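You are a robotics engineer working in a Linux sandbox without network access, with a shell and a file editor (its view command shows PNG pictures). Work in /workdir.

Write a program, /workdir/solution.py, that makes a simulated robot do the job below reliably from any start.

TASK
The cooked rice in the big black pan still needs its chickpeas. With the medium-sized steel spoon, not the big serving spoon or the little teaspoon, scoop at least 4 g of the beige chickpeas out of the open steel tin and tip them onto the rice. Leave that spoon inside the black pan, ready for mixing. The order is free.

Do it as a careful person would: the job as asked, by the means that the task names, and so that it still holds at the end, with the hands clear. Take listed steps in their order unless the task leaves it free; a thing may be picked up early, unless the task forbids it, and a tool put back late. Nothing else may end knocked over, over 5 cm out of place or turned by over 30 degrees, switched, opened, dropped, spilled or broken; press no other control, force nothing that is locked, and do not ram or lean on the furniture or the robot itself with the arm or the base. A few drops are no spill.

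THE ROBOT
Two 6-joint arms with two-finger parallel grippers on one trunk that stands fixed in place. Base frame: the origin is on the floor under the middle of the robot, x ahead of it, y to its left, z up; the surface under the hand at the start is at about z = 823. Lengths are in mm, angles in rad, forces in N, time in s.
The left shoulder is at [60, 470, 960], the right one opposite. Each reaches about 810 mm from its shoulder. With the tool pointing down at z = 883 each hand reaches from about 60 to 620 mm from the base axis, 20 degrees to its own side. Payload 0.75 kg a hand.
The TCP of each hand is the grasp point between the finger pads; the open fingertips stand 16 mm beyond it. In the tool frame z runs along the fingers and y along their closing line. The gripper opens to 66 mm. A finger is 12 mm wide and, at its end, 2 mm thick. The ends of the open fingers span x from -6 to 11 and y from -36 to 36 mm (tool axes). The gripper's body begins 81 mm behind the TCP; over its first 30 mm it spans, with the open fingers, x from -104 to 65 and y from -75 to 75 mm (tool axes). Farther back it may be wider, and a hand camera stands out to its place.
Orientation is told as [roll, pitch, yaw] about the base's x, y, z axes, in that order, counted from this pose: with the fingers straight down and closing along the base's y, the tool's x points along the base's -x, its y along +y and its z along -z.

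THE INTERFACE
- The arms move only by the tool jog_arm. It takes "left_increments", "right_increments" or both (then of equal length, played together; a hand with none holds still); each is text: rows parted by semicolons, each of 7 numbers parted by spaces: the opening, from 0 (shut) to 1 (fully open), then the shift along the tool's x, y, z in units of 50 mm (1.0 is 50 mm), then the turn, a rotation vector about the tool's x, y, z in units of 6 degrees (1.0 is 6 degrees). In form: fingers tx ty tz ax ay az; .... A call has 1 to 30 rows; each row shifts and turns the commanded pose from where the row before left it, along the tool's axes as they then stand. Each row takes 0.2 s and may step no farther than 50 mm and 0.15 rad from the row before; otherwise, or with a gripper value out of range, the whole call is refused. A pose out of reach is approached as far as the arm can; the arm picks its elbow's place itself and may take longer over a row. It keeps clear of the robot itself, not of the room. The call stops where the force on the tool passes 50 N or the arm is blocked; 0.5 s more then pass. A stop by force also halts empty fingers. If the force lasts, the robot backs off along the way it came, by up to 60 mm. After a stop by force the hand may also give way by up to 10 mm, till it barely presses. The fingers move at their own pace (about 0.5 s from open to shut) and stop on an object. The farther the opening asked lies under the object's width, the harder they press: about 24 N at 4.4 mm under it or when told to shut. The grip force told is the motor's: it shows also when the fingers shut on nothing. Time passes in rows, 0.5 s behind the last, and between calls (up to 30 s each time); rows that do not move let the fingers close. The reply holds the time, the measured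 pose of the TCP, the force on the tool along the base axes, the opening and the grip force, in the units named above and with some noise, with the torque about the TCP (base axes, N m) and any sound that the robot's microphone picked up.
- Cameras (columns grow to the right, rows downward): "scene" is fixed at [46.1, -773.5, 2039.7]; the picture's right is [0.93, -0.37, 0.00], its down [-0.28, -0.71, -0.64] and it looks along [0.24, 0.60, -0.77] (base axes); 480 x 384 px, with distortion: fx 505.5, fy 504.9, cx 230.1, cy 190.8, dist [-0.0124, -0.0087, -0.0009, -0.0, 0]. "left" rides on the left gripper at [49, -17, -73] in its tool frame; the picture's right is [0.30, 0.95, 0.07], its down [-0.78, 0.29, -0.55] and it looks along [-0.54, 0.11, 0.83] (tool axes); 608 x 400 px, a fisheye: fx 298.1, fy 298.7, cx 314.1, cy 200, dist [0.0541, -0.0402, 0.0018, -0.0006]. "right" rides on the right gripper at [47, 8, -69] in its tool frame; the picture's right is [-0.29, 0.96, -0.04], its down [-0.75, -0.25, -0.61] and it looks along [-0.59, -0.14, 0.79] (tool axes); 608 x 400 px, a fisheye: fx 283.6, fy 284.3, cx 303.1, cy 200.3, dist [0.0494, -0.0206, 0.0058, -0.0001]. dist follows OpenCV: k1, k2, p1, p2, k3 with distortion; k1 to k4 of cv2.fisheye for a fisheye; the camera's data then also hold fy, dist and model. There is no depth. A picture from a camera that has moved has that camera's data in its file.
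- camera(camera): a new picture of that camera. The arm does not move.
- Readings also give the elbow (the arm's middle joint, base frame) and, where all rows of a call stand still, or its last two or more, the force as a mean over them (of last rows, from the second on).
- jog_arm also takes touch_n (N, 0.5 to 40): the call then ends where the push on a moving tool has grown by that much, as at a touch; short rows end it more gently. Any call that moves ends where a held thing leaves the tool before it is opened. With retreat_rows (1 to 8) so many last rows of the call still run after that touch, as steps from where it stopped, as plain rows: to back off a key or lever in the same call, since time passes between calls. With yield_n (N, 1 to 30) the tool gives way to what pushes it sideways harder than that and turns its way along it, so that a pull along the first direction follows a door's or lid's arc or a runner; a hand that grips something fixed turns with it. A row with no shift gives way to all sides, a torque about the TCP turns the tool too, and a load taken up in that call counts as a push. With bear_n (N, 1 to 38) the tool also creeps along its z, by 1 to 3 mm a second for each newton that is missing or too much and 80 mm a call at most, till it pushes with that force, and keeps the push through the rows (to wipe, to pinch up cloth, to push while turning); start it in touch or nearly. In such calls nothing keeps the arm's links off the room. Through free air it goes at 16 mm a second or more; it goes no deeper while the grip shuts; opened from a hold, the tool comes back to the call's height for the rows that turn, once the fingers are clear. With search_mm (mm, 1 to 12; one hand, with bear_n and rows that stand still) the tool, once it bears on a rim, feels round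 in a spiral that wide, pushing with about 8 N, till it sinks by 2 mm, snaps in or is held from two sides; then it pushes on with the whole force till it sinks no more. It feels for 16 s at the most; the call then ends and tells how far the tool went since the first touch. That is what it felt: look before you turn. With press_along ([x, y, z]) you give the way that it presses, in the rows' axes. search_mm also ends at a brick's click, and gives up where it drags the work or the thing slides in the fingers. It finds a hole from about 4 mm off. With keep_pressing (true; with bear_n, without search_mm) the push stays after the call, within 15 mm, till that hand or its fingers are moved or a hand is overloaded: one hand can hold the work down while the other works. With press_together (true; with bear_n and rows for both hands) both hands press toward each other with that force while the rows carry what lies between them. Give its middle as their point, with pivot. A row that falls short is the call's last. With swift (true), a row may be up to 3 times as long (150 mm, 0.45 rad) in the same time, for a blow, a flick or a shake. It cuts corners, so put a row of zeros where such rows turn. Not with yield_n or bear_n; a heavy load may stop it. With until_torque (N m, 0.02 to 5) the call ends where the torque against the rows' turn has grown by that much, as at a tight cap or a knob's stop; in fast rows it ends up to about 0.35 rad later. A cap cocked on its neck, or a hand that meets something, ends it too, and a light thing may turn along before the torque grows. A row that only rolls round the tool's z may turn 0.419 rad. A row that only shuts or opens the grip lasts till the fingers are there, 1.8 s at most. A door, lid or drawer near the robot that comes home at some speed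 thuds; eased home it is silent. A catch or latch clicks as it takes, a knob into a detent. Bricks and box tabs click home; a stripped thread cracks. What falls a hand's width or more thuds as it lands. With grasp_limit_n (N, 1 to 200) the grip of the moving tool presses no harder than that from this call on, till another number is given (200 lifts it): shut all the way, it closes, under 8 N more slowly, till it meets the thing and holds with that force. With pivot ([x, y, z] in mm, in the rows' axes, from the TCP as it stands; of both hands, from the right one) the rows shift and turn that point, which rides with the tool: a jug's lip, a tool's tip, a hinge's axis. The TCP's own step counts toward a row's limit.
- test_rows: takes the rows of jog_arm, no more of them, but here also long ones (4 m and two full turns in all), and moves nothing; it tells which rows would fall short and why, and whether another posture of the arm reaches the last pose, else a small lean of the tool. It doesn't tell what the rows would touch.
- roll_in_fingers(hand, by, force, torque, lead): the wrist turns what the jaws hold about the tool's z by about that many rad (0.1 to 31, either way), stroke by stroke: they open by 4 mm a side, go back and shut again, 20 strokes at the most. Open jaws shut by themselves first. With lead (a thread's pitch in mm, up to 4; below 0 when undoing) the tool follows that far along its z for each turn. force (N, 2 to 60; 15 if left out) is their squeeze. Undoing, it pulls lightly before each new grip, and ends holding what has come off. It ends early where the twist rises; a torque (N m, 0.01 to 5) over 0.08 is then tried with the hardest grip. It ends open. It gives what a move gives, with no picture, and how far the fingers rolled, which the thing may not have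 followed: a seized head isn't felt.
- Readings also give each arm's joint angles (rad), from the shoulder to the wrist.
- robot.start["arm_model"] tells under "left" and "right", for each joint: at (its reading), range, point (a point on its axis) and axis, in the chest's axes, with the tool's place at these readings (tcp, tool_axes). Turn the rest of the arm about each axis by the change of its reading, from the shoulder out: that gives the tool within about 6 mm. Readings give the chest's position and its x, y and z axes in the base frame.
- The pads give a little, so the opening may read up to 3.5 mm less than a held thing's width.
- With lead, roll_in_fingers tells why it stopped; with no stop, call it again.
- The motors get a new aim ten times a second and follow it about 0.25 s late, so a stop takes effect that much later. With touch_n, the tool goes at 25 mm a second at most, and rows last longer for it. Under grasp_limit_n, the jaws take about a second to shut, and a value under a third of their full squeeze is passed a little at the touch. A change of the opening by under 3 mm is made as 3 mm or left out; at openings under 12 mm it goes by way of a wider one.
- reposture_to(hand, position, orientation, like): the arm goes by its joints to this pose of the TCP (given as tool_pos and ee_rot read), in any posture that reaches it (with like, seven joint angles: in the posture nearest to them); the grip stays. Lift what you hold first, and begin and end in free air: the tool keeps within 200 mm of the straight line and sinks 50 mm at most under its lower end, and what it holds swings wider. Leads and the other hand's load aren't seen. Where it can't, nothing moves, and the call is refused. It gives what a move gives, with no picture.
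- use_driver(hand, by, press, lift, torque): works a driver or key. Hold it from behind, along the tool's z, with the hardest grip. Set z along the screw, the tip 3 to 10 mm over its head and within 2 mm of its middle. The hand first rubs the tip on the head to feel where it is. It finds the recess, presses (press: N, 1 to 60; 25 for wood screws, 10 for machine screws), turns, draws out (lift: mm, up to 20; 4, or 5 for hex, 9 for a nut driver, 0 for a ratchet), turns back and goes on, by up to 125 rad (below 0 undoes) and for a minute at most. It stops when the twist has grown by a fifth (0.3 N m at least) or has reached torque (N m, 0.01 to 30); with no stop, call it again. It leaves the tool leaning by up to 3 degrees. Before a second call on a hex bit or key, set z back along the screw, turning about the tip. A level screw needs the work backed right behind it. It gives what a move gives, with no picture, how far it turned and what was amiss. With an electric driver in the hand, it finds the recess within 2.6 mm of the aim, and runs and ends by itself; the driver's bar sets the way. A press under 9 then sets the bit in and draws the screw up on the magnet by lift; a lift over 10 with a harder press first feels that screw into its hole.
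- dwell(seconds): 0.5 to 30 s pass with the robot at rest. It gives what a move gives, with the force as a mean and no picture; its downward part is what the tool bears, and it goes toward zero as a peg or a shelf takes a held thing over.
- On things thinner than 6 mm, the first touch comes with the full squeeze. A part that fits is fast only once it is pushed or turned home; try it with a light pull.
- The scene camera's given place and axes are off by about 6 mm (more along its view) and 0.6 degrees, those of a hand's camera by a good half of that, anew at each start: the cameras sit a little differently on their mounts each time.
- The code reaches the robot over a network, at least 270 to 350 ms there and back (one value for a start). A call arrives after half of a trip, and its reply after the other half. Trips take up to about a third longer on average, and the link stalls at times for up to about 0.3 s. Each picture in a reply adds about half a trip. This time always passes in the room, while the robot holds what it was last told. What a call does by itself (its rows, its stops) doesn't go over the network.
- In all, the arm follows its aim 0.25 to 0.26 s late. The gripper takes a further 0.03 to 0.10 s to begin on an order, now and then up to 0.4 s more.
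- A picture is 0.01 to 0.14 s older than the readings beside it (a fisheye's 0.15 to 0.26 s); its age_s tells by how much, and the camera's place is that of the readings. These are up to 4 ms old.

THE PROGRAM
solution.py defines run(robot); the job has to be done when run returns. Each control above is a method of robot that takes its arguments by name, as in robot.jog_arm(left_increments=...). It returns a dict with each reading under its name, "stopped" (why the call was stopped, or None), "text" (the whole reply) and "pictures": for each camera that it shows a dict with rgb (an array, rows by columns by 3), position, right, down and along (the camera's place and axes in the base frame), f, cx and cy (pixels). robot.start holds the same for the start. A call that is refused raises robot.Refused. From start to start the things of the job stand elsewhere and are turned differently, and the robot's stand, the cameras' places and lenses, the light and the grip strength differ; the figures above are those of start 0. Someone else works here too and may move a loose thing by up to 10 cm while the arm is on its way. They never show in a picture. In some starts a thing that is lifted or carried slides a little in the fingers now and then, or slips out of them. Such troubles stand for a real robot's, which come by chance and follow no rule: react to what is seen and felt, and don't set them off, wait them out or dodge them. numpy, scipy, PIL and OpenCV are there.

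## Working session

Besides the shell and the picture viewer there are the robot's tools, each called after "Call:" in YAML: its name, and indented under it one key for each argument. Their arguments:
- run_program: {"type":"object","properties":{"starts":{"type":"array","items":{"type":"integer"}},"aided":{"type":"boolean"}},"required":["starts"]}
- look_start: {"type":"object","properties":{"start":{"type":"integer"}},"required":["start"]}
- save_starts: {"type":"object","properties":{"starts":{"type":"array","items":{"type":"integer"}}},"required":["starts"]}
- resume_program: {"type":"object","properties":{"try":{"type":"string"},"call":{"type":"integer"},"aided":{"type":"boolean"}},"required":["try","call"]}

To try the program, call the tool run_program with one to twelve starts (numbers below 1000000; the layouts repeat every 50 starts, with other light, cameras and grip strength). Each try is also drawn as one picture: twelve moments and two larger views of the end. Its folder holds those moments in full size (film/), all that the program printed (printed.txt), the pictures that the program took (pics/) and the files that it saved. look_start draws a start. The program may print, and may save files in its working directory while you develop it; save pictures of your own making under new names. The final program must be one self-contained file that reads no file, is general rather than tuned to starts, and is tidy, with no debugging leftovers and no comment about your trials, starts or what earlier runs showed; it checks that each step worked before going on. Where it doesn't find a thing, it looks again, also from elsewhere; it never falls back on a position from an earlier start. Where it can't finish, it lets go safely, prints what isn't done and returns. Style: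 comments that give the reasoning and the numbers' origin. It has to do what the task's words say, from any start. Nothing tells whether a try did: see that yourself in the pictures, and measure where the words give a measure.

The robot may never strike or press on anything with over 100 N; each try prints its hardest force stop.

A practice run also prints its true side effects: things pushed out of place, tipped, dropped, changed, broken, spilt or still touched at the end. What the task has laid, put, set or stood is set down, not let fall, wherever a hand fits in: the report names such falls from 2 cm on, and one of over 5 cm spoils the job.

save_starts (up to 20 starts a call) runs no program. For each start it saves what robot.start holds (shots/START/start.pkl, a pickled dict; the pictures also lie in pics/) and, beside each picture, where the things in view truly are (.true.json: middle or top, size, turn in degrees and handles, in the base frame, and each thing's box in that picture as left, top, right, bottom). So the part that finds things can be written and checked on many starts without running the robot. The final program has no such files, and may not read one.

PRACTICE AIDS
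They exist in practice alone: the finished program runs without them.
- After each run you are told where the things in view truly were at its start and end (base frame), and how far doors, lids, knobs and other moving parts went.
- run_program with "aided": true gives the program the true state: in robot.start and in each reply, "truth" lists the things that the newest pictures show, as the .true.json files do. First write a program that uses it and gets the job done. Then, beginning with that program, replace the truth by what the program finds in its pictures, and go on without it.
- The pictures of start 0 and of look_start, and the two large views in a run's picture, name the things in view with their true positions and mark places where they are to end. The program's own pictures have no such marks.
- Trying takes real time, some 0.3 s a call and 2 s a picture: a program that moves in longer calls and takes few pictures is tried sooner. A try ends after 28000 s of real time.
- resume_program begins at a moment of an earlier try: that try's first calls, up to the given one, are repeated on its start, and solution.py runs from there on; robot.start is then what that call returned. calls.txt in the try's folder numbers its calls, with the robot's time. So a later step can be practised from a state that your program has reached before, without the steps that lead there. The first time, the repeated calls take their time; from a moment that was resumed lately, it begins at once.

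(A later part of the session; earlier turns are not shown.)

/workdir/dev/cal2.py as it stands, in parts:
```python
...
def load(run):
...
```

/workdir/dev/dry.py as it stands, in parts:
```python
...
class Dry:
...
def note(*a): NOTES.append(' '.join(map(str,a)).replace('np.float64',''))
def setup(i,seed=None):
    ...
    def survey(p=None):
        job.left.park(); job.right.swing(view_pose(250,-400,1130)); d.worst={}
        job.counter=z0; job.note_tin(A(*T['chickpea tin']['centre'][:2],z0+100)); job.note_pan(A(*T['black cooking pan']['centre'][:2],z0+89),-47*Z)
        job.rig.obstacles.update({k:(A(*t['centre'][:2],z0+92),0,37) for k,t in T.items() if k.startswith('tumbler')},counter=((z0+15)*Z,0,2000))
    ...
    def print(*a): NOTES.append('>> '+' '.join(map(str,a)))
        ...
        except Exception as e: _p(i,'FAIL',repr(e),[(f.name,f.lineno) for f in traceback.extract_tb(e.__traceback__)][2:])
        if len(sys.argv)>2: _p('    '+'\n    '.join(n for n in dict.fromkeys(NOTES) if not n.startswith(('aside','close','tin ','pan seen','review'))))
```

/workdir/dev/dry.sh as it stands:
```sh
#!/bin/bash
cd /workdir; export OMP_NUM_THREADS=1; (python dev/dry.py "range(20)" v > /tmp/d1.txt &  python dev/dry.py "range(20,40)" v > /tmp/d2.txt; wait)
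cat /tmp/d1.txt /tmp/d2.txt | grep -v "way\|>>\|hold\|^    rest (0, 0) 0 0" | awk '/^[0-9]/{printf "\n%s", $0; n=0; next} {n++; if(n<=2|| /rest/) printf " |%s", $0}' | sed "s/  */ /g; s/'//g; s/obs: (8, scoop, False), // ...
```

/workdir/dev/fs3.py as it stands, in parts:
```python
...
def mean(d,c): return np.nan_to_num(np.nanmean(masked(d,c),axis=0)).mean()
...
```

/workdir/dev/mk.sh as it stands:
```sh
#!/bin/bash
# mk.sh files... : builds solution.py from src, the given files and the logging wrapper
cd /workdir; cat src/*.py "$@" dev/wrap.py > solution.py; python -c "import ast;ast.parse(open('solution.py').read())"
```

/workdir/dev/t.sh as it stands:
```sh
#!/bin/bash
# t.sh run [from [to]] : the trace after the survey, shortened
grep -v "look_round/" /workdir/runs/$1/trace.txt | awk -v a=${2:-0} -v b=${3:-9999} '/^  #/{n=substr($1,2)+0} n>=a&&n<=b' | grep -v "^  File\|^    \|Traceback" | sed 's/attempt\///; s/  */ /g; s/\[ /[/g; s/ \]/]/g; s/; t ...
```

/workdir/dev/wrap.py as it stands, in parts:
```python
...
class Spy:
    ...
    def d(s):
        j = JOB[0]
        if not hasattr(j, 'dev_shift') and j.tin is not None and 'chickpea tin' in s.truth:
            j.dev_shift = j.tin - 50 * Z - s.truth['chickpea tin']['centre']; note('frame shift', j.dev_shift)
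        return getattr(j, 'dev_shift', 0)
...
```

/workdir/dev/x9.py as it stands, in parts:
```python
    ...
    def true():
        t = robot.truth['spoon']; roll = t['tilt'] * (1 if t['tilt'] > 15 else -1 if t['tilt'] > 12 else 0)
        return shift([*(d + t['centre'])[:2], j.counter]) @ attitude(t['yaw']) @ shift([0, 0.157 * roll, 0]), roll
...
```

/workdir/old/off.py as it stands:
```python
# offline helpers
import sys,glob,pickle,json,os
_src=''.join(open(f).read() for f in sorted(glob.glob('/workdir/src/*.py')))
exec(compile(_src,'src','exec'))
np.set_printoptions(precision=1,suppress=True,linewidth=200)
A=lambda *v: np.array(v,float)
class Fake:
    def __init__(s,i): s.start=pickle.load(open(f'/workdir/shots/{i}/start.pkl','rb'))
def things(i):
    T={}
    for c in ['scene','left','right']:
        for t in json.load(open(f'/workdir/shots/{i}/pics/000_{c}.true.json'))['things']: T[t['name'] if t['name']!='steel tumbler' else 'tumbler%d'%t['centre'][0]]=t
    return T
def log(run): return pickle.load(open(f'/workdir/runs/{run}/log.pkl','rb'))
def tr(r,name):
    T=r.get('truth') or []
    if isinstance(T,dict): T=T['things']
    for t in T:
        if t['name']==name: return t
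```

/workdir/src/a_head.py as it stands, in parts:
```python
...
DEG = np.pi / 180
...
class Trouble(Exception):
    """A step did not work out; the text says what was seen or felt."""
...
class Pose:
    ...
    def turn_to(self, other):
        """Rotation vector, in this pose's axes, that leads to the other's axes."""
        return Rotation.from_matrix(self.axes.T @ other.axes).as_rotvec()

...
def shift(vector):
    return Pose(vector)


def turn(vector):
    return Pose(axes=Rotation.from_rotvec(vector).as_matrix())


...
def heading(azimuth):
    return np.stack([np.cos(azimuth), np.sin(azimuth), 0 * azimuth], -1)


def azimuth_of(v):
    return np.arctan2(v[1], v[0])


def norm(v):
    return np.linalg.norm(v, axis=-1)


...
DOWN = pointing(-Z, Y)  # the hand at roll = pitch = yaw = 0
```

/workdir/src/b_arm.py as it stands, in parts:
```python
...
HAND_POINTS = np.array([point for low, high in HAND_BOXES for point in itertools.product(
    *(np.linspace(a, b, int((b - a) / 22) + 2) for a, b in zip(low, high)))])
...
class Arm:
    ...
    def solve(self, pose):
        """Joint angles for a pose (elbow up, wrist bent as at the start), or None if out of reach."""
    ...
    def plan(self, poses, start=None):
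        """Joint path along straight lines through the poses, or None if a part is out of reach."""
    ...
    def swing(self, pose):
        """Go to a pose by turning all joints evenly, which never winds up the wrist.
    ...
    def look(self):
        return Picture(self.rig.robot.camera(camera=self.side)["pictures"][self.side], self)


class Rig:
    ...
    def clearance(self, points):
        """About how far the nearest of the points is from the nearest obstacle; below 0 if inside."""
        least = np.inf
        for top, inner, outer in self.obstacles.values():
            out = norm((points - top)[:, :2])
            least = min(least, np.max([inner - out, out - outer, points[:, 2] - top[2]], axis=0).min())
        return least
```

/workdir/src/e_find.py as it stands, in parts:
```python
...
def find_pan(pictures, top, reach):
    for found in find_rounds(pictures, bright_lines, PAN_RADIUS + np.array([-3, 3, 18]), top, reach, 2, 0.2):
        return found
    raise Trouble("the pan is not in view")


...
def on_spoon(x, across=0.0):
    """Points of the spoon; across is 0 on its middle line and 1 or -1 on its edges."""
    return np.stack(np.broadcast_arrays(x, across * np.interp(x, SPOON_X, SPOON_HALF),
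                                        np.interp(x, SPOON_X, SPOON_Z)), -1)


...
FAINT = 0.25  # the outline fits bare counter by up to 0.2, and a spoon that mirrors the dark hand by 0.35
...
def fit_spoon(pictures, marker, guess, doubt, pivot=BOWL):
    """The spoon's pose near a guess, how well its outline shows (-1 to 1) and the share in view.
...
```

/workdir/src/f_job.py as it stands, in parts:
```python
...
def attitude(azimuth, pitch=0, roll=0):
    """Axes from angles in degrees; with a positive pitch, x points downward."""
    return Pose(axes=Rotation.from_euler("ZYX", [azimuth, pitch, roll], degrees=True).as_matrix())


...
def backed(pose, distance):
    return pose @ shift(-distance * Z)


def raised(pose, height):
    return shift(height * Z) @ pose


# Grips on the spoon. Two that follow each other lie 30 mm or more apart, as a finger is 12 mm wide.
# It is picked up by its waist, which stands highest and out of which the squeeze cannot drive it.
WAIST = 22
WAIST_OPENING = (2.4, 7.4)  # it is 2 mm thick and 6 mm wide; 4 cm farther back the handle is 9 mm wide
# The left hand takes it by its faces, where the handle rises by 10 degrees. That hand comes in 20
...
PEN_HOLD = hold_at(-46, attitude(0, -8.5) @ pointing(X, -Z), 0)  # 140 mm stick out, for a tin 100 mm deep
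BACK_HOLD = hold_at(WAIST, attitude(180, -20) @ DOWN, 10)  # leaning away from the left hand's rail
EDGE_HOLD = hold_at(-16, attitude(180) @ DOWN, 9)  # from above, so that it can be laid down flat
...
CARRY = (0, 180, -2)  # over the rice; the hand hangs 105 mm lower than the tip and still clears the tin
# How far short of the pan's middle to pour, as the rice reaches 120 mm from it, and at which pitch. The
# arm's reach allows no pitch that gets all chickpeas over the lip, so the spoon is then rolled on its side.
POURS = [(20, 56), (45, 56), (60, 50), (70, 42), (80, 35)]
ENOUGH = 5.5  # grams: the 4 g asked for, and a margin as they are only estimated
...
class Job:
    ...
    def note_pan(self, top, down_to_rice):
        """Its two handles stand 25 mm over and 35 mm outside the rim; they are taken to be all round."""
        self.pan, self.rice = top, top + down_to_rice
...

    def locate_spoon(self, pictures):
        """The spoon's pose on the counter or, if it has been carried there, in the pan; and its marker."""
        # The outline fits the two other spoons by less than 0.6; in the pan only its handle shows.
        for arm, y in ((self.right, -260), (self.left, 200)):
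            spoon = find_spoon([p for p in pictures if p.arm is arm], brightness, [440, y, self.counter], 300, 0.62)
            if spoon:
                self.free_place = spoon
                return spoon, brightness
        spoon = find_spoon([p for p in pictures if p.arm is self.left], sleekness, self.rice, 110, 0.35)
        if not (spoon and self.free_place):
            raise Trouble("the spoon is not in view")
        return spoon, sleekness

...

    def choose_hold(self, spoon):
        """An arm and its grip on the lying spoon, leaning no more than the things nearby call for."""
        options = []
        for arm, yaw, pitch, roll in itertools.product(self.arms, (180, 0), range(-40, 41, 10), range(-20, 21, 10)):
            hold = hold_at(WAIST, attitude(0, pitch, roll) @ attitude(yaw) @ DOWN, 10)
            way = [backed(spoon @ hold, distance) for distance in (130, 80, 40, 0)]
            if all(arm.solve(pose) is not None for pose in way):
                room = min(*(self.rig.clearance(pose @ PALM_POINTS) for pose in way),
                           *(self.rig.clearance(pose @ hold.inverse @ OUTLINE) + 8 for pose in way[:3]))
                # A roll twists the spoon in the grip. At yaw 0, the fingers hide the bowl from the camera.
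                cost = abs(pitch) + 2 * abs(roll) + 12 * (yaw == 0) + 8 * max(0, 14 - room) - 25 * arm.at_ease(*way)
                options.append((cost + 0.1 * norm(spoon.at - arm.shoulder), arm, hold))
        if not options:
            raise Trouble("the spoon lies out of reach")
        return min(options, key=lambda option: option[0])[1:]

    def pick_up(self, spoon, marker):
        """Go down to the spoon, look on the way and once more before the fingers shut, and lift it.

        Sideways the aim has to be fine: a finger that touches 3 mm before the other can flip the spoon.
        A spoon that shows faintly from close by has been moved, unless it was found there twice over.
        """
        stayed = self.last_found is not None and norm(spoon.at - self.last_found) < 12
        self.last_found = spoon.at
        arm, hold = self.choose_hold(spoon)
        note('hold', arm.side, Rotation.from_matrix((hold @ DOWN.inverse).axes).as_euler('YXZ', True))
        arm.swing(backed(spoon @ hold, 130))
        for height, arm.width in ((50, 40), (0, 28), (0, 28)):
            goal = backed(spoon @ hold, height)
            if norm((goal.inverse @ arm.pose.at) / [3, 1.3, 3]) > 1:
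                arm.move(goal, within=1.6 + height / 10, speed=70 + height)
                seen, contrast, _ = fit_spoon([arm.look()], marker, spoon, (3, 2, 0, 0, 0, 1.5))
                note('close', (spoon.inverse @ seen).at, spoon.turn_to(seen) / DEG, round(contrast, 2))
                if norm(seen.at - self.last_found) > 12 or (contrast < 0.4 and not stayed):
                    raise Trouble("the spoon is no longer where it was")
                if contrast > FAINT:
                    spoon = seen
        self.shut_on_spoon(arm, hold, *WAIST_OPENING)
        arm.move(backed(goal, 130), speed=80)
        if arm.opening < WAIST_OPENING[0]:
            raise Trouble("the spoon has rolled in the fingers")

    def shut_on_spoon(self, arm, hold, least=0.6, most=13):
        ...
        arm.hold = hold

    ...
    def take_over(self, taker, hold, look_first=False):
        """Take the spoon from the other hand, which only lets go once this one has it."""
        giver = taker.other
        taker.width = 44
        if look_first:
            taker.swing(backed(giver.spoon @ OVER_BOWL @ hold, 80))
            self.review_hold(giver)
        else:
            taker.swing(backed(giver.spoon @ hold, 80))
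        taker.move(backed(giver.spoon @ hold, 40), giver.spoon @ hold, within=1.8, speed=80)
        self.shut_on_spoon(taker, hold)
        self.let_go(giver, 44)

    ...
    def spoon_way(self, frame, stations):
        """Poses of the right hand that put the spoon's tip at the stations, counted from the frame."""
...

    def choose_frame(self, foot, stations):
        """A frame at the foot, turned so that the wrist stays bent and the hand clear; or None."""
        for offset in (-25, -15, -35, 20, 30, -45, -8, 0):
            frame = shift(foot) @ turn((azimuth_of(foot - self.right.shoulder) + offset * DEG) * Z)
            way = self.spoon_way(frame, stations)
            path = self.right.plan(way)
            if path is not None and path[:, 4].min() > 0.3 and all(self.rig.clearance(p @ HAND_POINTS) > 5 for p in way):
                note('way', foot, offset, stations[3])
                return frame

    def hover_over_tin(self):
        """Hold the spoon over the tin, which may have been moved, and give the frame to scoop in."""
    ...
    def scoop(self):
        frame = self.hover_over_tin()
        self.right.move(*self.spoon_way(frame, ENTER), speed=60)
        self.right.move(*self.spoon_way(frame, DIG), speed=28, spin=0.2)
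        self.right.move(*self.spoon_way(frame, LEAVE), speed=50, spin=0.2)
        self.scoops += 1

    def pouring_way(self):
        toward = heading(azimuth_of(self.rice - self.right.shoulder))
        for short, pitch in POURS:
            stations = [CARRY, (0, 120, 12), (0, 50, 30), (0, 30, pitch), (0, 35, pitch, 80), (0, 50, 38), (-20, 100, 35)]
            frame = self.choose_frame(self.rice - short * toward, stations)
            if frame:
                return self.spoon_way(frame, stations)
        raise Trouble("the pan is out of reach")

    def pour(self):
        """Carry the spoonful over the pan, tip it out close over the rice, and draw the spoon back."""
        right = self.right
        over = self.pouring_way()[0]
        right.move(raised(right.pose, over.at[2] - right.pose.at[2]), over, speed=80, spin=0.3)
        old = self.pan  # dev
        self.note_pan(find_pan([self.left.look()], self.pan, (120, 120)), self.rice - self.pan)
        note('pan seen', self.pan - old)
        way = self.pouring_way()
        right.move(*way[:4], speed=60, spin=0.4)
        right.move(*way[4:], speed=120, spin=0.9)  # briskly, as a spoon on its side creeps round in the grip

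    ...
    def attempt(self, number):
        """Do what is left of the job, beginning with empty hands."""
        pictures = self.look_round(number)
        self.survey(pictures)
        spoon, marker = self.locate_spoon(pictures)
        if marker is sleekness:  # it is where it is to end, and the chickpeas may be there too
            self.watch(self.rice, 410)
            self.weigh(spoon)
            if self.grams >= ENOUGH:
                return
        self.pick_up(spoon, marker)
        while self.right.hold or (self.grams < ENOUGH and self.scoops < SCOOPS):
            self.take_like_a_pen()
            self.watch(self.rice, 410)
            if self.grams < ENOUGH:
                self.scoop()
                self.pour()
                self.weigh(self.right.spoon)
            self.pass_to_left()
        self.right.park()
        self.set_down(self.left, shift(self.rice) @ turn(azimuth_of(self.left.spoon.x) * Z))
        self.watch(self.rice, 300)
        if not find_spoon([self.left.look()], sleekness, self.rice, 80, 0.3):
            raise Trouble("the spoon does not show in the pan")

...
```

```bash
cd /workdir && cat > dev/flip.py <<'E'
import re,sys,numpy as np
rows=[]
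for run in sys.argv[1:]:
    L=[]
    for l in open(f'/workdir/runs/{run}/trace.txt'):
        m=re.search(r'#(\d+) t\d+ R (\S+) p\[(.*?)\].* op[\d.]+/([\d.]+) F\[(.*?)\] \| c\[(.*?)\] h\[(.*?)\] y(\S+) t(\d+)',l)
        if m: L.append(dict(n=int(m[1]),tag=m[2],p=np.array(m[3].split(),float),op=float(m[4]),F=np.array(m[5].split(),float),c=np.array(m[6].split(),float),h=np.array(m[7].split(),float),t=int(m[9])))
    for i,e in enumerate(L):
        if e['tag']=='grip' and e['op']<10 and L[i-1]['op']>20:
            b=L[i-1]; aft=[]
            for f in L[i+1:]:
                if f['op']>15: break
                aft.append(f)
            if len(aft)<2: continue
            flip='FLIP' if aft[1]['t']>60 else ''
            rows.append((flip,f"{run[:3]} #{e['n']} x{-b['c'][0]:.0f} y{b['c'][1]:+.1f} z{b['c'][2]:.0f} yaw{np.degrees((b['c'][1]-b['h'][1])/26):+.0f} t{b['t']} -> op{e['op']} y{e['c'][1]:+.1f} t{e['t']} -> "+' '.join(f"{a['op']}/t{a['t']}/z{a['c'][2]:.0f}" for a in aft[:2]),b['c'][1],b['t'],e['t'],b['c'][2]))
for r in rows:
    if r[0]: print(r[1])
ok=[r for r in rows if not r[0]]; print(len(ok),len(rows))
for name,k,bins in (('|y|',2,[0,0.5,1,1.5,2,3,9]),('tilt before',3,[0,2,10,30]),('tilt at shut',4,[0,4,8,12,16,22,200]),('z',5,[0,7.5,9,11,13,30])):
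    print(name,[(a,sum(1 for r in rows if r[0] and a<=abs(r[k])<b),sum(1 for r in rows if a<=abs(r[k])<b)) for a,b in zip(bins,bins[1:])])
E
python dev/flip.py 043_start73 044_start73
```

```text
044 #80 x13 y-2.3 z14 yaw+1 t14 -> op0.0 y-6.1 t66 -> 0.0/t120/z4 0.0/t90/z2
044 #96 x16 y+2.4 z8 yaw-0 t14 -> op2.9 y+1.4 t15 -> 0.0/t61/z-4 0.0/t89/z-4
044 #116 x14 y-0.6 z11 yaw-0 t17 -> op3.4 y-0.6 t13 -> 0.0/t60/z-8 0.0/t87/z-5
044 #198 x20 y-2.8 z14 yaw-0 t4 -> op0.0 y-5.7 t84 -> 0.0/t123/z-3 0.0/t93/z-3
044 #246 x18 y+2.5 z12 yaw+0 t4 -> op4.4 y+1.6 t15 -> 0.0/t57/z4 0.0/t86/z4
044 #277 x20 y+1.0 z13 yaw+0 t0 -> op4.7 y+1.0 t7 -> 4.4/t21/z11 0.0/t87/z2
044 #317 x18 y+1.6 z11 yaw-1 t0 -> op3.4 y+0.6 t4 -> 0.0/t58/z0 0.0/t87/z-1
044 #394 x17 y+0.5 z8 yaw-0 t14 -> op0.0 y+5.4 t91 -> 0.0/t59/z1 0.0/t87/z1
044 #435 x20 y-4.0 z8 yaw-2 t4 -> op0.0 y-5.8 t88 -> 0.0/t121/z-1 0.0/t91/z-1
044 #466 x4 y+6.4 z9 yaw-2 t14 -> op0.0 y+4.3 t90 -> 0.0/t59/z0 0.0/t86/z1
044 #578 x20 y-0.6 z7 yaw-1 t0 -> op2.9 y-0.3 t1 -> 0.0/t57/z2 0.0/t87/z0
044 #599 x7 y-2.0 z9 yaw+0 t0 -> op4.2 y-1.1 t8 -> 0.0/t125/z-3 0.0/t97/z-4
044 #721 x17 y+0.2 z10 yaw+0 t14 -> op2.3 y+1.8 t28 -> 0.0/t58/z1 0.0/t86/z0
044 #769 x20 y+1.5 z8 yaw+1 t14 -> op3.1 y+0.7 t15 -> 0.0/t58/z0 0.0/t86/z1
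044 #857 x15 y+1.5 z9 yaw-2 t14 -> op0.0 y+4.9 t95 -> 0.0/t59/z-6 0.0/t86/z-6
044 #879 x8 y-5.0 z9 yaw+2 t17 -> op0.0 y-5.1 t97 -> 0.0/t123/z-0 0.0/t91/z-1
044 #899 x20 y-2.2 z12 yaw-0 t0 -> op0.0 y-6.1 t95 -> 0.0/t120/z3 0.0/t90/z3
044 #930 x18 y-0.5 z8 yaw+0 t4 -> op2.3 y-2.8 t25 -> 0.0/t121/z0 0.0/t91/z1
044 #949 x7 y+0.6 z8 yaw+1 t0 -> op3.6 y+1.1 t2 -> 0.0/t62/z0 0.0/t88/z0
115 134
|y| [(0, 1, 36), (0.5, 5, 37), (1, 1, 21), (1.5, 3, 18), (2, 6, 17), (3, 3, 5)]
tilt before [(0, 6, 70), (2, 4, 23), (10, 9, 41)]
tilt at shut [(0, 2, 43), (4, 2, 35), (8, 1, 15), (12, 4, 19), (16, 0, 7), (22, 10, 15)]
z [(0, 1, 3), (7.5, 9, 27), (9, 3, 33), (11, 3, 34), (13, 3, 37)]
```

```bash
cd /workdir && cat > dev/flip2.py <<'E'
import re,sys,glob,numpy as np
rows=[]
for f in sorted(glob.glob('/workdir/runs/*/trace.txt')):
    run=f.split('/')[-2]
    if not int(sys.argv[1])<=int(run[:3])<=int(sys.argv[2]): continue
    L=[]
    for l in open(f):
        m=re.search(r'#(\d+) t\d+ ([RL]) (\S+) p\[(.*?)\].* op([\d.]+)/([\d.]+) F\[(.*?)\]( \| c\[(.*?)\] h\[(.*?)\] y(\S+) t(\d+))?',l)
        if m: L.append(dict(n=int(m[1]),s=m[2],tag=m[3],op=float(m[6]),c=m[9] and np.array(m[9].split(),float),t=m[12] and int(m[12]),stop='STOP' in l))
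    for i,e in enumerate(L):
        if e['tag'].startswith('pick_up/shut') and e['s']=='R' and L[i-1]['c'] is not None and e['c'] is not None:
            b=L[i-1]; aft=[]
            for g in L[i+1:]:
                if g['op']>15: break
                aft.append(g)
            bad=[g for g in [e]+aft if g['op']<2]
            rows.append((bool(bad),f"{run} #{e['n']} x{-b['c'][0]:.0f} y{b['c'][1]:+.1f} z{b['c'][2]:.0f} t{b['t']} -> op{e['op']} y{e['c'][1]:+.1f} t{e['t']} -> "+(f"{bad[0]['tag']} {bad[0]['stop']}" if bad else ''),b['c'][1]-e['c'][1]*0,b['t'],e['t'],b['c'][2],min(g['op'] for g in [e]+aft)))
for r in rows:
    if r[0]: print(r[1])
print(len(rows), 'least opening of good ones',sorted(r[6] for r in rows if not r[0])[:6])
for name,k,bins in (('|y|',2,[0,0.5,1,1.5,2,3,9]),('tilt before',3,[0,2,10,30]),('tilt at shut',4,[0,4,8,12,16,22,200]),('z',5,[0,7.5,9,11,13,15,30])):
    print(name,[(a,sum(1 for r in rows if r[0] and a<=abs(r[k])<b),sum(1 for r in rows if a<=abs(r[k])<b)) for a,b in zip(bins,bins[1:])])
print(np.mean([r[2] for r in rows]),np.std([r[2] for r in rows]))
E
python dev/flip2.py 30 42
```

```text
033_start21 #58 x24 y-1.5 z8 t5 -> op6.3 y-1.4 t9 -> fetch_spoon/pick_up/move True
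033_start22 #174 x18 y-2.9 z11 t17 -> op0.0 y-6.0 t89 -> pick_up/shut_on_spoon/grip False
036_start22 #73 x-18 y+0.3 z11 t17 -> op0.0 y+5.7 t90 -> pick_up/shut/grip False
036_start22 #125 x-26 y+0.9 z11 t14 -> op0.0 y-5.8 t89 -> pick_up/shut/grip False
038_start26 #59 x-27 y+0.1 z14 t0 -> op5.8 y+1.1 t3 -> fetch_spoon/pick_up/move True
042_start73 #56 x21 y+0.8 z14 t0 -> op0.0 y+6.0 t80 -> pick_up/shut_on_spoon/grip False
042_start73 #88 x19 y+1.7 z18 t4 -> op4.9 y+0.8 t2 -> attempt/pick_up/move False
042_start73 #126 x18 y-0.2 z14 t14 -> op4.2 y-0.2 t15 -> take_like_a_pen/offer/swing False
64 least opening of good ones [3.0, 3.1, 3.2, 3.3, 3.3, 3.4]
|y| [(0, 3, 16), (0.5, 2, 11), (1, 0, 16), (1.5, 2, 6), (2, 1, 11), (3, 0, 4)]
tilt before [(0, 2, 41), (2, 2, 6), (10, 4, 17)]
tilt at shut [(0, 2, 21), (4, 0, 21), (8, 1, 10), (12, 1, 7), (16, 0, 0), (22, 4, 5)]
z [(0, 0, 2), (7.5, 1, 1), (9, 1, 5), (11, 2, 27), (13, 3, 24), (15, 1, 5)]
-0.27187500000000003 1.557187844922699
```

```bash
cd /workdir && dev/t.sh 042_start73 44 135 | grep -v "free_hands\|park\|cam " | cut -c1-190
```

```text
 #51 t133 R pick_up/swing p[425.2 -205.7 972.7] err[-1.3 0.3 0.5] op66.0/66.0 F[-11 -12 -1]
 #52 t136 R pick_up/move p[434.8 -215.4 894.4] err[0.6 -1.4 1.3] op66.0/40.0 F[1 2 6] | c[-20. 2.1 65.] h[-46.4 1.6 65.4] y-143 t0
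close [0.4 -0.6 0.] [-0. 0. -0.8] 0.95
 #54 t138 R pick_up/move p[438.1 -219.9 843.8] err[-0. -1.3 0.4] op66.0/28.1 F[3 1 6] | c[-20.9 0.8 14.1] h[-47.3 0.6 14.5] y-143 t0
close [0.1 0.6 0.] [-0. -0. -0.7] 0.88
 #56 t140 R pick_up/shut_on_spoon/grip p[438. -220. 842.4] op66.0/0.0 F[2 2 6] | c[-20.3 6. 1.8] h[-47.4 5.4 3.2] y-145 t80
>> Trouble: the right fingers have missed their place on the spoon: they shut to 0.0 mm.
counter 821 tin [458.5 -68.5 921.] rice [610. 254. 865.] 44.0 [array([694., -70., 913.]), array([670., -196., 913.])]
spot (array([444.5, -198.1, 821.9]), array([-148.6, 0.8, 10.5])) 0.78 1.0 [0.53, 0.54]
hold right [10. 0. 180.]
 #83 t200 R pick_up/swing p[391.4 -196.5 970.4] err[-0.5 1.4 1.1] op66.0/66.0 F[-8 -10 0]
 #84 t202 R pick_up/move p[411.8 -202.1 892.] err[-0.4 0.3 -0.1] op66.0/40.0 F[1 3 5] | c[-18. 0.3 67.6] h[-43.9 -0.5 72.7] y-150 t4
close [0. 0.9 0.] [-0. 0. -0.7] 0.77
 #86 t205 R pick_up/move p[424.1 -206.5 843.8] err[-1.2 -0.7 -0.1] op66.0/28.1 F[0 3 6] | c[-19. 1.7 17.7] h[-44.9 1.1 22.8] y-150 t4
close [0.2 -0.2 0.] [0. 0. 0.2] 0.61
 #88 t207 R pick_up/shut_on_spoon/grip p[424.5 -206.8 843.4] op66.0/4.9 F[2 2 7] | c[-19.2 0.8 17.6] h[-45.1 0.2 22.7] y-150 t2
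 #89 t210 R pick_up/move p[389.5 -197.2 968.2] err[-2.4 1.1 -1.2] op66.0/1.3 F[2 1 -9] | c[-18.9 6.2 2.6] h[-45.1 5.7 -0.7] y-148 t76
>> Trouble: the spoon has rolled in the fingers.
rest (0, 0) 0 0
 #97 t229 R set_down/let_go/grip p[426.3 -203.1 844.2] op66.0/28.1 F[-9 -9 2] | c[-17.3 13.6 14.8] h[-43.5 11.7 20.4] y-153 t25
 #98 t232 R set_down/let_go/move p[404.3 -199.3 921.7] err[-1.3 0.4 0.3] op66.0/28.1 F[2 1 -9] | c[-18.6 9.7 97.] h[-43.7 5.8 102.8] y-157 t14
counter 821 tin [458.5 -70. 921.] rice [610. 254. 864.] 43.0 [array([694., -70., 913.]), array([670., -196., 913.])]
spot (array([438.3, -184. , 822.4]), array([-156.4, 1.3, -7.5])) 0.83 1.0 [0.56, 0.56]
hold right [0. 0. 180.]
 #120 t282 R pick_up/swing p[424.5 -210.9 973.5] err[-1.2 0.2 0.7] op66.0/66.0 F[-12 -9 -3]
 #121 t284 R pick_up/move p[420.6 -199.8 893.6] err[-2.6 1. 0.1] op66.0/40.0 F[2 1 6] | c[-21.7 -2.5 64.4] h[-47.7 -3.1 64.9] y-157 t14
close [-1. 0.2 -0.] [-0. 0. 0.6] 0.84
 #123 t287 R pick_up/move p[420.6 -193.3 845.1] err[-2.1 1.1 1.2] op66.0/28.1 F[2 1 6] | c[-20.2 -2.2 15.5] h[-46.2 -2.9 16.1] y-157 t14
 #124 t289 R pick_up/move p[423.5 -193.9 843.] err[0.8 0.5 -0.9] op66.0/28.1 F[-13 -9 1] | c[-18. -0.2 13.5] h[-44. -0.9 14.] y-157 t14
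close [-1.3 0.3 0.] [0. 0. -0.9] 0.77
 #126 t290 R pick_up/shut_on_spoon/grip p[423.5 -193.9 843.] op66.0/4.2 F[-4 -2 3] | c[-18. -0.2 13.5] h[-44.4 -0. 14.1] y-157 t15
 #127 t294 R pick_up/move p[428.3 -212.3 972.] err[0.4 -1.7 -0.8] op66.0/4.2 F[1 1 -10] | c[-17.8 1.8 12.7] h[-43.8 1.5 13.2] y-158 t20
meeting [-180. 30. 0.] [15. 10. 45.] 514
 #128 t299 R take_like_a_pen/offer/swing p[438.6 -158.7 997.7] err[-1.3 0.2 0.4] op66.0/4.2 F[-14 -7 -5] | c[-17.2 1.4 12.9] h[-43.8 0.8 12.8] y-75 t30
 #129 t304 R take_like_a_pen/offer/swing p[455.1 -119.2 1040.2] err[0.3 0.4 2.] op66.0/0.0 F[-21 -9 -6] | c[-19.2 6.5 2.7] h[-45.1 5. 3.5] y11 t43
 #130 t310 L take_like_a_pen/take_over/swing p[420.2 -38.5 1072.1] err[-0.6 -0.3 -0.7] op43.9/0.0 F[-13 13 -2] | c[23.1 5.3 93.9] h[-3.1 9.4 98.2] y11 t43
 #131 t313 L take_like_a_pen/take_over/move p[414.8 -111.5 1041.6] err[-0.5 0. 1.4] op43.9/0.0 F[-15 19 -2] | c[23.3 4.3 14.6] h[-3. 8.3 18.8] y11 t43
 #132 t314 L take_over/shut_on_spoon/grip p[414.2 -113.2 1043.3] op7.3/0.0 F[-8 10 2] | c[23.4 -1.9 13.] h[-2.6 -1.2 16.6] y6 t42
 #133 t315 R take_over/let_go/grip p[455.8 -118.9 1038.6] op1.6/44.5 F[-5 -2 0] | c[-18.4 4. 10.] h[-43.8 6. 10.] y18 t27
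 #134 t318 R take_over/let_go/move p[479.4 -171.2 1095.3] err[-0.7 0.1 1.4] op1.6/44.5 F[-24 -8 -9] | c[-17. 6.9 90.4] h[-43.3 7.2 90.5] y17 t27
review [4.4 -4.7 -0.] [-0. -0. 5.9] 0.8 1.0
```

```bash
cd /workdir && dev/t.sh 042_start73 134 200 | grep -v "free_hands\|park\|cam " | cut -c1-190 | head -30; python - <<'E'
import json,numpy as np
D=[]
for i in range(40):
    T={}
    for c in ['scene','left','right']:
        for t in json.load(open(f'/workdir/shots/{i}/pics/000_{c}.true.json'))['things']: T[t['name']]=t
    p=np.array(T['black cooking pan']['centre'][:2]); D.append((round(np.hypot(*(p-[60,-470]))),i,p.tolist()))
print(sorted(D)[-8:],sorted(D)[:3])
E
```

```text
 #134 t318 R take_over/let_go/move p[479.4 -171.2 1095.3] err[-0.7 0.1 1.4] op1.6/44.5 F[-24 -8 -9] | c[-17. 6.9 90.4] h[-43.3 7.2 90.5] y17 t27
review [4.4 -4.7 -0.] [-0. -0. 5.9] 0.8 1.0
 #136 t324 R take_like_a_pen/take_over/swing p[326. -200. 1079.7] err[-1.2 0.6 -1.5] op1.6/44.5 F[13 11 8]
 #137 t329 R take_like_a_pen/take_over/swing p[298.9 -152.2 1038.6] err[-0.7 1.5 0.3] op1.6/44.5 F[-1 2 5]
 #138 t331 R take_like_a_pen/take_over/move p[376.5 -134. 1038.7] err[-0.7 0.2 2.2] op1.6/44.5 F[-6 -11 1] | c[5.4 4.6 61.2] h[3.5 1.7 34.5] y14 t28
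 #139 t333 R take_like_a_pen/take_over/move p[377.5 -133.2 1036.8] err[0.3 1. 0.3] op1.6/44.5 F[-5 -8 4] | c[5.1 2.6 60.1] h[3.2 -0.3 33.3] y14 t28
 #140 t334 R take_over/shut_on_spoon/grip p[377.4 -133.1 1036.1] op1.6/1.8 F[-5 -9 2] | c[5.3 2.6 60.1] h[2.9 -1.1 33.3] y14 t28
 #141 t335 L take_over/let_go/grip p[415.8 -112.6 1040.] op43.9/1.6 F[-5 7 0] | c[22. -3.9 12.7] h[-3.3 0.2 16.8] y13 t29
 #142 t338 L take_over/let_go/move p[420.3 -39.1 1071.4] err[-0.3 0.1 -0.2] op43.9/1.6 F[16 -18 0] | c[22. -3.9 95.] h[-3.4 0.7 97.7] y10 t30
 #143 t344 L watch/swing p[465.5 310.8 1153.1] err[0.6 -0.2 1.7] op65.8/1.6 F[5 -3 -3]
way [458.5 -70. 821.] -25 (-12, 42, 76)
 #144 t348 R scoop/hover_over_tin/swing p[359. -103.8 1085.8] err[0.8 -0.3 -0.] op65.8/1.6 F[0 4 -6] | c[8.6 4.8 60.] h[4.4 0.1 34.1] y5 t55
 #145 t350 R scoop/hover_over_tin/move p[378.8 -96.9 1077.1] err[-0.7 -1.2 0.1] op65.8/1.6 F[-8 -14 -8] | c[7. 3.6 60.] h[4.1 -0.2 35.] y5 t65
tin seen [0. 1.5 0.]
steel 0.92 -9.0
way [458.5 -68.5 821.] -25 (-12, 42, 76)
 #147 t354 R scoop/move p[402.9 -90.2 1011.8] err[0.9 -2.7 -0.1] op65.8/1.6 F[-1 0 3] | c[6.5 3.2 59.9] h[4.2 -0.9 33.6] y20 t76
 #148 t359 R scoop/move p[373. -97.2 955.7] err[-1.2 0.9 0.2] op65.8/1.6 F[8 13 -6] | c[6.7 3.7 60.7] h[4.9 -0.7 34.7] y20 t43
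 #149 t364 R scoop/move p[329.2 -110.9 933.4] err[-1.8 2.8 3.1] op65.8/1.6 F[-2 -8 9] | c[6.5 4.6 60.2] h[4.4 0.6 34.9] y20 t4
 #150 t367 R scoop/move p[310.1 -120.4 994.6] err[-1.8 0.4 -0.8] op65.8/1.6 F[3 10 -14] | c[10.5 4.4 64.2] h[8.2 -0.4 38.1] y19 t3
>> Trouble: the pan is out of reach.
rest (35, 0) 180 0
 #157 t384 R set_down/let_go/grip p[394.8 -205.9 900.1] op65.8/27.6 F[-4 -5 5] | c[12.3 9.3 61.] h[9.3 9. 35.4] y27 t29
 #158 t387 R set_down/let_go/move p[331.6 -243.9 932.2] err[-1.4 1.3 0.] op65.8/27.6 F[9 10 -12]
counter 821 tin [458.5 -70. 921.] rice [610. 254. 863.] 42.0 [array([694., -70., 913.]), array([672., -196., 913.])]
spot (array([446.5, -190.3, 822.6]), array([30.1, 1.5, 5.9])) 0.63 1.0 [0.54, 0.54]
hold right [-20. 0. 0.]
 #178 t435 R pick_up/swing p[437.1 -211.8 967.9] err[-1.3 0.4 0.5] op65.8/65.5 F[-12 -8 -1]
 #179 t437 R pick_up/move p[455.5 -190. 892.] err[-1. 2.8 0.1] op65.8/39.5 F[-11 -8 2] | c[26.1 -4. 56.6] h[51.1 -3.8 48.1] y31 t17
close [0.4 -0.7 0.] [0. -0. 1.4] 0.78
[(825, 33, [431.0, 267.0]), (838, 27, [519.0, 231.0]), (841, 17, [410.0, 295.0]), (881, 5, [585.0, 238.0]), (898, 0, [470.0, 329.0]), (900, 4, [421.0, 354.0]), (907, 23, [609.0, 252.0]), (908, 18, [581.0, 274.0])] [(648, 2, [440.0, 55.0]), (651, 3, [460.0, 44.0]), (664, 20, [389.0, 107.0])]
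```

```bash
cd /workdir && cat > dev/reach.py <<'E'
__name__='x'; exec(open('/workdir/dev/dry.py').read())
job,d=setup(23); job.survey(); R=job.right; R.hold=PEN_HOLD
tow=heading(azimuth_of(job.rice-R.shoulder))
for pitch,h in ((56,30),(42,30),(35,30),(28,35),(22,40),(15,50)):
    o=[]
    for off in (-35,-25,-20,-15,-12,-8,0,8,12,15,20,30):
        best=0
        for dist in range(700,960,10):
            foot=np.r_[(R.shoulder+dist*tow)[:2],job.rice[2]]
            st=[CARRY,(0,120,min(12,pitch)),(0,50,min(30,pitch)),(0,h,pitch),(0,h+5,pitch,80),(0,50,min(38,pitch)),(-20,100,min(35,pitch))]
            path=R.plan(job.spoon_way(shift(foot)@turn((azimuth_of(tow)+off*DEG)*Z),st))
            if path is not None and path[:,4].min()>0.3: best=dist
        o.append(f'{off}:{best}')
    print(pitch,*o)
E
OMP_NUM_THREADS=1 python dev/reach.py
```

```text
56 -35:0 -25:700 -20:720 -15:730 -12:730 -8:0 0:0 8:0 12:0 15:0 20:0 30:0
42 -35:740 -25:780 -20:790 -15:810 -12:810 -8:0 0:0 8:0 12:0 15:0 20:0 30:0
35 -35:760 -25:810 -20:820 -15:840 -12:850 -8:0 0:0 8:0 12:0 15:0 20:0 30:0
28 -35:780 -25:830 -20:850 -15:870 -12:880 -8:720 0:0 8:0 12:0 15:0 20:0 30:0
22 -35:800 -25:850 -20:870 -15:890 -12:900 -8:830 0:0 8:0 12:0 15:0 20:0 30:0
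15 -35:810 -25:860 -20:880 -15:900 -12:910 -8:910 0:0 8:0 12:0 15:0 20:0 30:0
```

```bash
cd /workdir && cp -r src old/src_before_046 && python - <<'E'
p='src/f_job.py'; s=open(p).read()
def rep(a,b):
    global s
    assert s.count(a)==1,(s.count(a),a)
    s=s.replace(a,b)
rep('''def raised(pose, height):
    return shift(height * Z) @ pose
''','''def raised(pose, height):
    return shift(height * Z) @ pose


def level_like(spoon, place):
    return shift(place) @ turn(azimuth_of(spoon.x) * Z)
''')
rep('''WAIST_OPENING = (2.4, 7.4)  # it is 2 mm thick and 6 mm wide; 4 cm farther back the handle is 9 mm wide''',
'''WAIST_OPENING = (2.2, 7.4)  # it is 2 mm thick and 6 mm wide; 4 cm farther back the handle is 9 mm wide''')
rep("attitude(180, -20) @ DOWN, 10)","attitude(180, -20) @ DOWN, 12)")
rep("@ attitude(yaw) @ DOWN, 10)","@ attitude(yaw) @ DOWN, 12)")
rep('''# How far short of the pan's middle to pour, as the rice reaches 120 mm from it, and at which pitch. The
# arm's reach allows no pitch that gets all chickpeas over the lip, so the spoon is then rolled on its side.
POURS = [(20, 56), (45, 56), (60, 50), (70, 42), (80, 35)]''','''# Ways to pour, for ever farther pans: mm short of the middle (the rice reaches 120 mm from it), the height
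# at which the handle clears the pan's handles, and the pitch. The arm's reach allows no pitch that gets
# all chickpeas over the lip, so the spoon is then rolled on its side.
POURS = [(20, 30, 56), (45, 30, 56), (60, 30, 50), (70, 30, 42), (80, 30, 35), (80, 40, 28), (80, 48, 22)]''')
rep("                self.free_place = spoon\n","                self.free_place = level_like(spoon, spoon.at)\n")
rep('''    def choose_hold(self, spoon):
        """An arm and its grip on the lying spoon, leaning no more than the things nearby call for."""''','''    def choose_hold(self, spoon, arms):
        """One of the arms and its grip on the lying spoon, leaning no more than the things nearby call for."""''')
rep("itertools.product(self.arms, (180, 0)","itertools.product(arms, (180, 0)")
rep('''    def pick_up(self, spoon, marker):''','''    def look_from_both_sides(self, arm, hold, spoon):
        """The spoon may rest rolled by 15 degrees. Two views 90 mm to either side tell that; one from above can't."""
        level, pictures = level_like(spoon, spoon.at), []
        arm.width = 20
        for side in (-90, 90):
            pose = level @ shift(side * Y) @ backed(hold, 130) @ shift(20 * X)
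            if arm.solve(pose) is not None and self.rig.clearance(pose @ HAND_POINTS) > 20:
                arm.swing(pose)
                pictures.append(arm.look())
        if pictures:
            seen, contrast, _ = fit_spoon(pictures, brightness, level, (3, 2, 1.5, 12, 3, 1.5))
            note('sides', len(pictures), (level.inverse @ seen @ on_spoon(WAIST)) - on_spoon(WAIST), level.turn_to(seen) / DEG, round(contrast, 2))
            if contrast > 2 * FAINT:
                return raised(seen, (level @ on_spoon(WAIST) - seen @ on_spoon(WAIST))[2])
        return spoon

    def pick_up(self, spoon, marker):''')
rep('''        arm, hold = self.choose_hold(spoon)
''','''        arm, hold = self.choose_hold(spoon, self.arms)
        if marker is brightness:
            spoon = self.look_from_both_sides(arm, hold, spoon)
            arm, hold = self.choose_hold(spoon, [arm])
''')
rep('''        if arm.opening < WAIST_OPENING[0]:
            raise Trouble("the spoon has rolled in the fingers")
''','''        self.check_grip(arm)

    def check_grip(self, arm):
        """Held by its edges, the spoon can roll over onto its faces; the fingers then shut further."""
        if abs(arm.hold.y[1]) > 0.7 and arm.opening < WAIST_OPENING[0]:
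            raise Trouble(f"the spoon has rolled in the {arm.side} fingers")
''')
rep('''        giver = taker.other
        taker.width = 44
''','''        giver = taker.other
        self.check_grip(giver)
        taker.width = 44
''')
rep('''        self.shut_on_spoon(taker, hold)
''','''        self.check_grip(giver)
        self.shut_on_spoon(taker, hold)
''')
rep("(-25, -15, -35, 20, 30, -45, -8, 0)","(-25, -15, -35, 20, 30, -45, -20, -12, -8, -4, 0)")
rep('''        frame = self.hover_over_tin()
''','''        frame = self.hover_over_tin()
        self.pouring_way()  # a spoonful that could not be poured is better not taken
''')
rep('''        for short, pitch in POURS:
            stations = [CARRY, (0, 120, 12), (0, 50, 30), (0, 30, pitch), (0, 35, pitch, 80), (0, 50, 38), (-20, 100, 35)]
''','''        for short, height, pitch in POURS:
            stations = [CARRY, (0, 120, 12), (0, height + 20, min(pitch, 30)), (0, height, pitch),
                        (0, height + 5, pitch, 80), (0, height + 20, min(pitch, 38)), (-20, 100, min(pitch, 35))]
''')
rep('''        old = self.pan  # dev
        self.note_pan(find_pan([self.left.look()], self.pan, (120, 120)), self.rice - self.pan)
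        note('pan seen', self.pan - old)
''','''        pan = find_pan([self.left.look()], self.pan, (120, 120))
        note('pan seen', pan - self.pan)
        if norm(pan - self.pan) > 10:
            self.note_pan(pan, self.rice - self.pan)
''')
rep("shift(self.rice) @ turn(azimuth_of(self.left.spoon.x) * Z))","level_like(self.left.spoon, self.rice))")
open(p,'w').write(s)
E
grep -h "pan seen" runs/04[12]*/trace.txt runs/038*/trace.txt | tr '\n' ' ' | sed 's/pan seen//g; s/  */ /g'; echo; grep -h "^spot" runs/042*/trace.txt | sed 's/array//g; s/  */ /g' | head -20
sed -i "s/'aside','close'/'aside','sides','close'/" dev/dry.py
(ASIDE=14 dev/dry.sh | grep -c ok; grep -h FAIL /tmp/d[12].txt;  ASIDE=-14 dev/dry.sh | grep -c ok; grep -h FAIL /tmp/d[12].txt)
```

```text
 [0. 0. 0.] [0. 0. 0.] [0. 0. 0.] [ 0. -2. 0.] [0. 0. 0.] [-2. -2. 0.] [0. 0. 0.] [0. 0. 0.] [0. 2. 0.] [0. 0. 0.] [0. 0. 0.] [0. 0. 0.] [0. 0. 0.] [0. 0. 0.] [0. 0. 0.] [0. 0. 0.] [0. 0. 0.] [0. 0. 0.] [-2. 0. 0.] [ 0. -2. 0.] [0. 2. 0.] [0. 0. 0.] [0. 0. 0.] [0. 0. 0.] [-2. 0. 0.] [0. 0. 0.] [0. 0. 0.] [-2. 0. 0.] 
spot (([ 310.6, -263.6, 822.9]), ([-12.2, -1. , -2.9])) 0.85 1.0 [0.56, 0.56]
spot (([433., 157., 869.]), ([26.5, 0. , 0. ])) 0.62 1.0 [0.39, 0.4]
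spot (([ 331.6, -386.3, 823. ]), ([34.7, -0. , -7.3])) 0.88 1.0 [0.48, 0.52]
spot (([ 320.8, -471.4, 822.8]), ([40.1, 0.8, 4.7])) 0.84 1.0 [0.54, 0.54]
spot (([461.8, 140.1, 865.4]), ([59.5, 0.4, 0. ])) 0.48 0.9558824 [0.28, 0.31]
spot (([ 373.5, -387.2, 823.7]), ([10.1, -0.3, -7. ])) 0.85 1.0 [0.52, 0.53]
spot (([433.6, 72.5, 867.7]), ([75.4, 0.7, 0. ])) 0.67 1.0 [0.38, 0.4]
spot (([ 518.5, -181.8, 812.9]), ([-147.4, 0.9, 4. ])) 0.84 1.0 [0.48, 0.51]
spot (([ 514. , -119.9, 812.8]), ([-145.8, 0.8, 2.9])) 0.77 1.0 [0.5, 0.53]
spot (([571.7, 241.3, 854.1]), ([70.9, -1.8, -0.1])) 0.61 1.0 [0.37, 0.38]
spot (([ 400.9, -222.1, 828. ]), ([116., 0., -8.])) 0.77 1.0 [0.54, 0.54]
spot (([441.2, 252.9, 870. ]), ([50.7, 0. , 0. ])) 0.66 1.0 [0.36, 0.42]
spot (([ 404.7, -340. , 814.8]), ([145.4, 0.7, 1.8])) 0.88 1.0 [0.52, 0.52]
spot (([455.4, 195.6, 857.9]), ([40.6, 1.8, 0.1])) 0.58 1.0 [0.39, 0.48]
spot (([ 397.9, -286.6, 823.1]), ([ 5.7, 0.1, -3.9])) 0.88 1.0 [0.53, 0.53]
spot (([482. , 133.3, 865.2]), ([68.1, -1.7, -0. ])) 0.7 1.0 [0.37, 0.38]
spot (([ 456. , -209.4, 821.8]), ([-141.3, 0.8, 8. ])) 0.81 1.0 [0.53, 0.53]
spot (([ 444.5, -198.1, 821.9]), ([-148.6, 0.8, 10.5])) 0.78 1.0 [0.53, 0.54]
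spot (([ 438.3, -184. , 822.4]), ([-156.4, 1.3, -7.5])) 0.83 1.0 [0.56, 0.56]
spot (([ 446.5, -190.3, 822.6]), ([30.1, 1.5, 5.9])) 0.63 1.0 [0.54, 0.54]
40
40
```

```bash
cd /workdir && echo "POURS = POURS[-1:]" > /tmp/low.py && dev/mk.sh /tmp/low.py && echo built
```

```text
built
```

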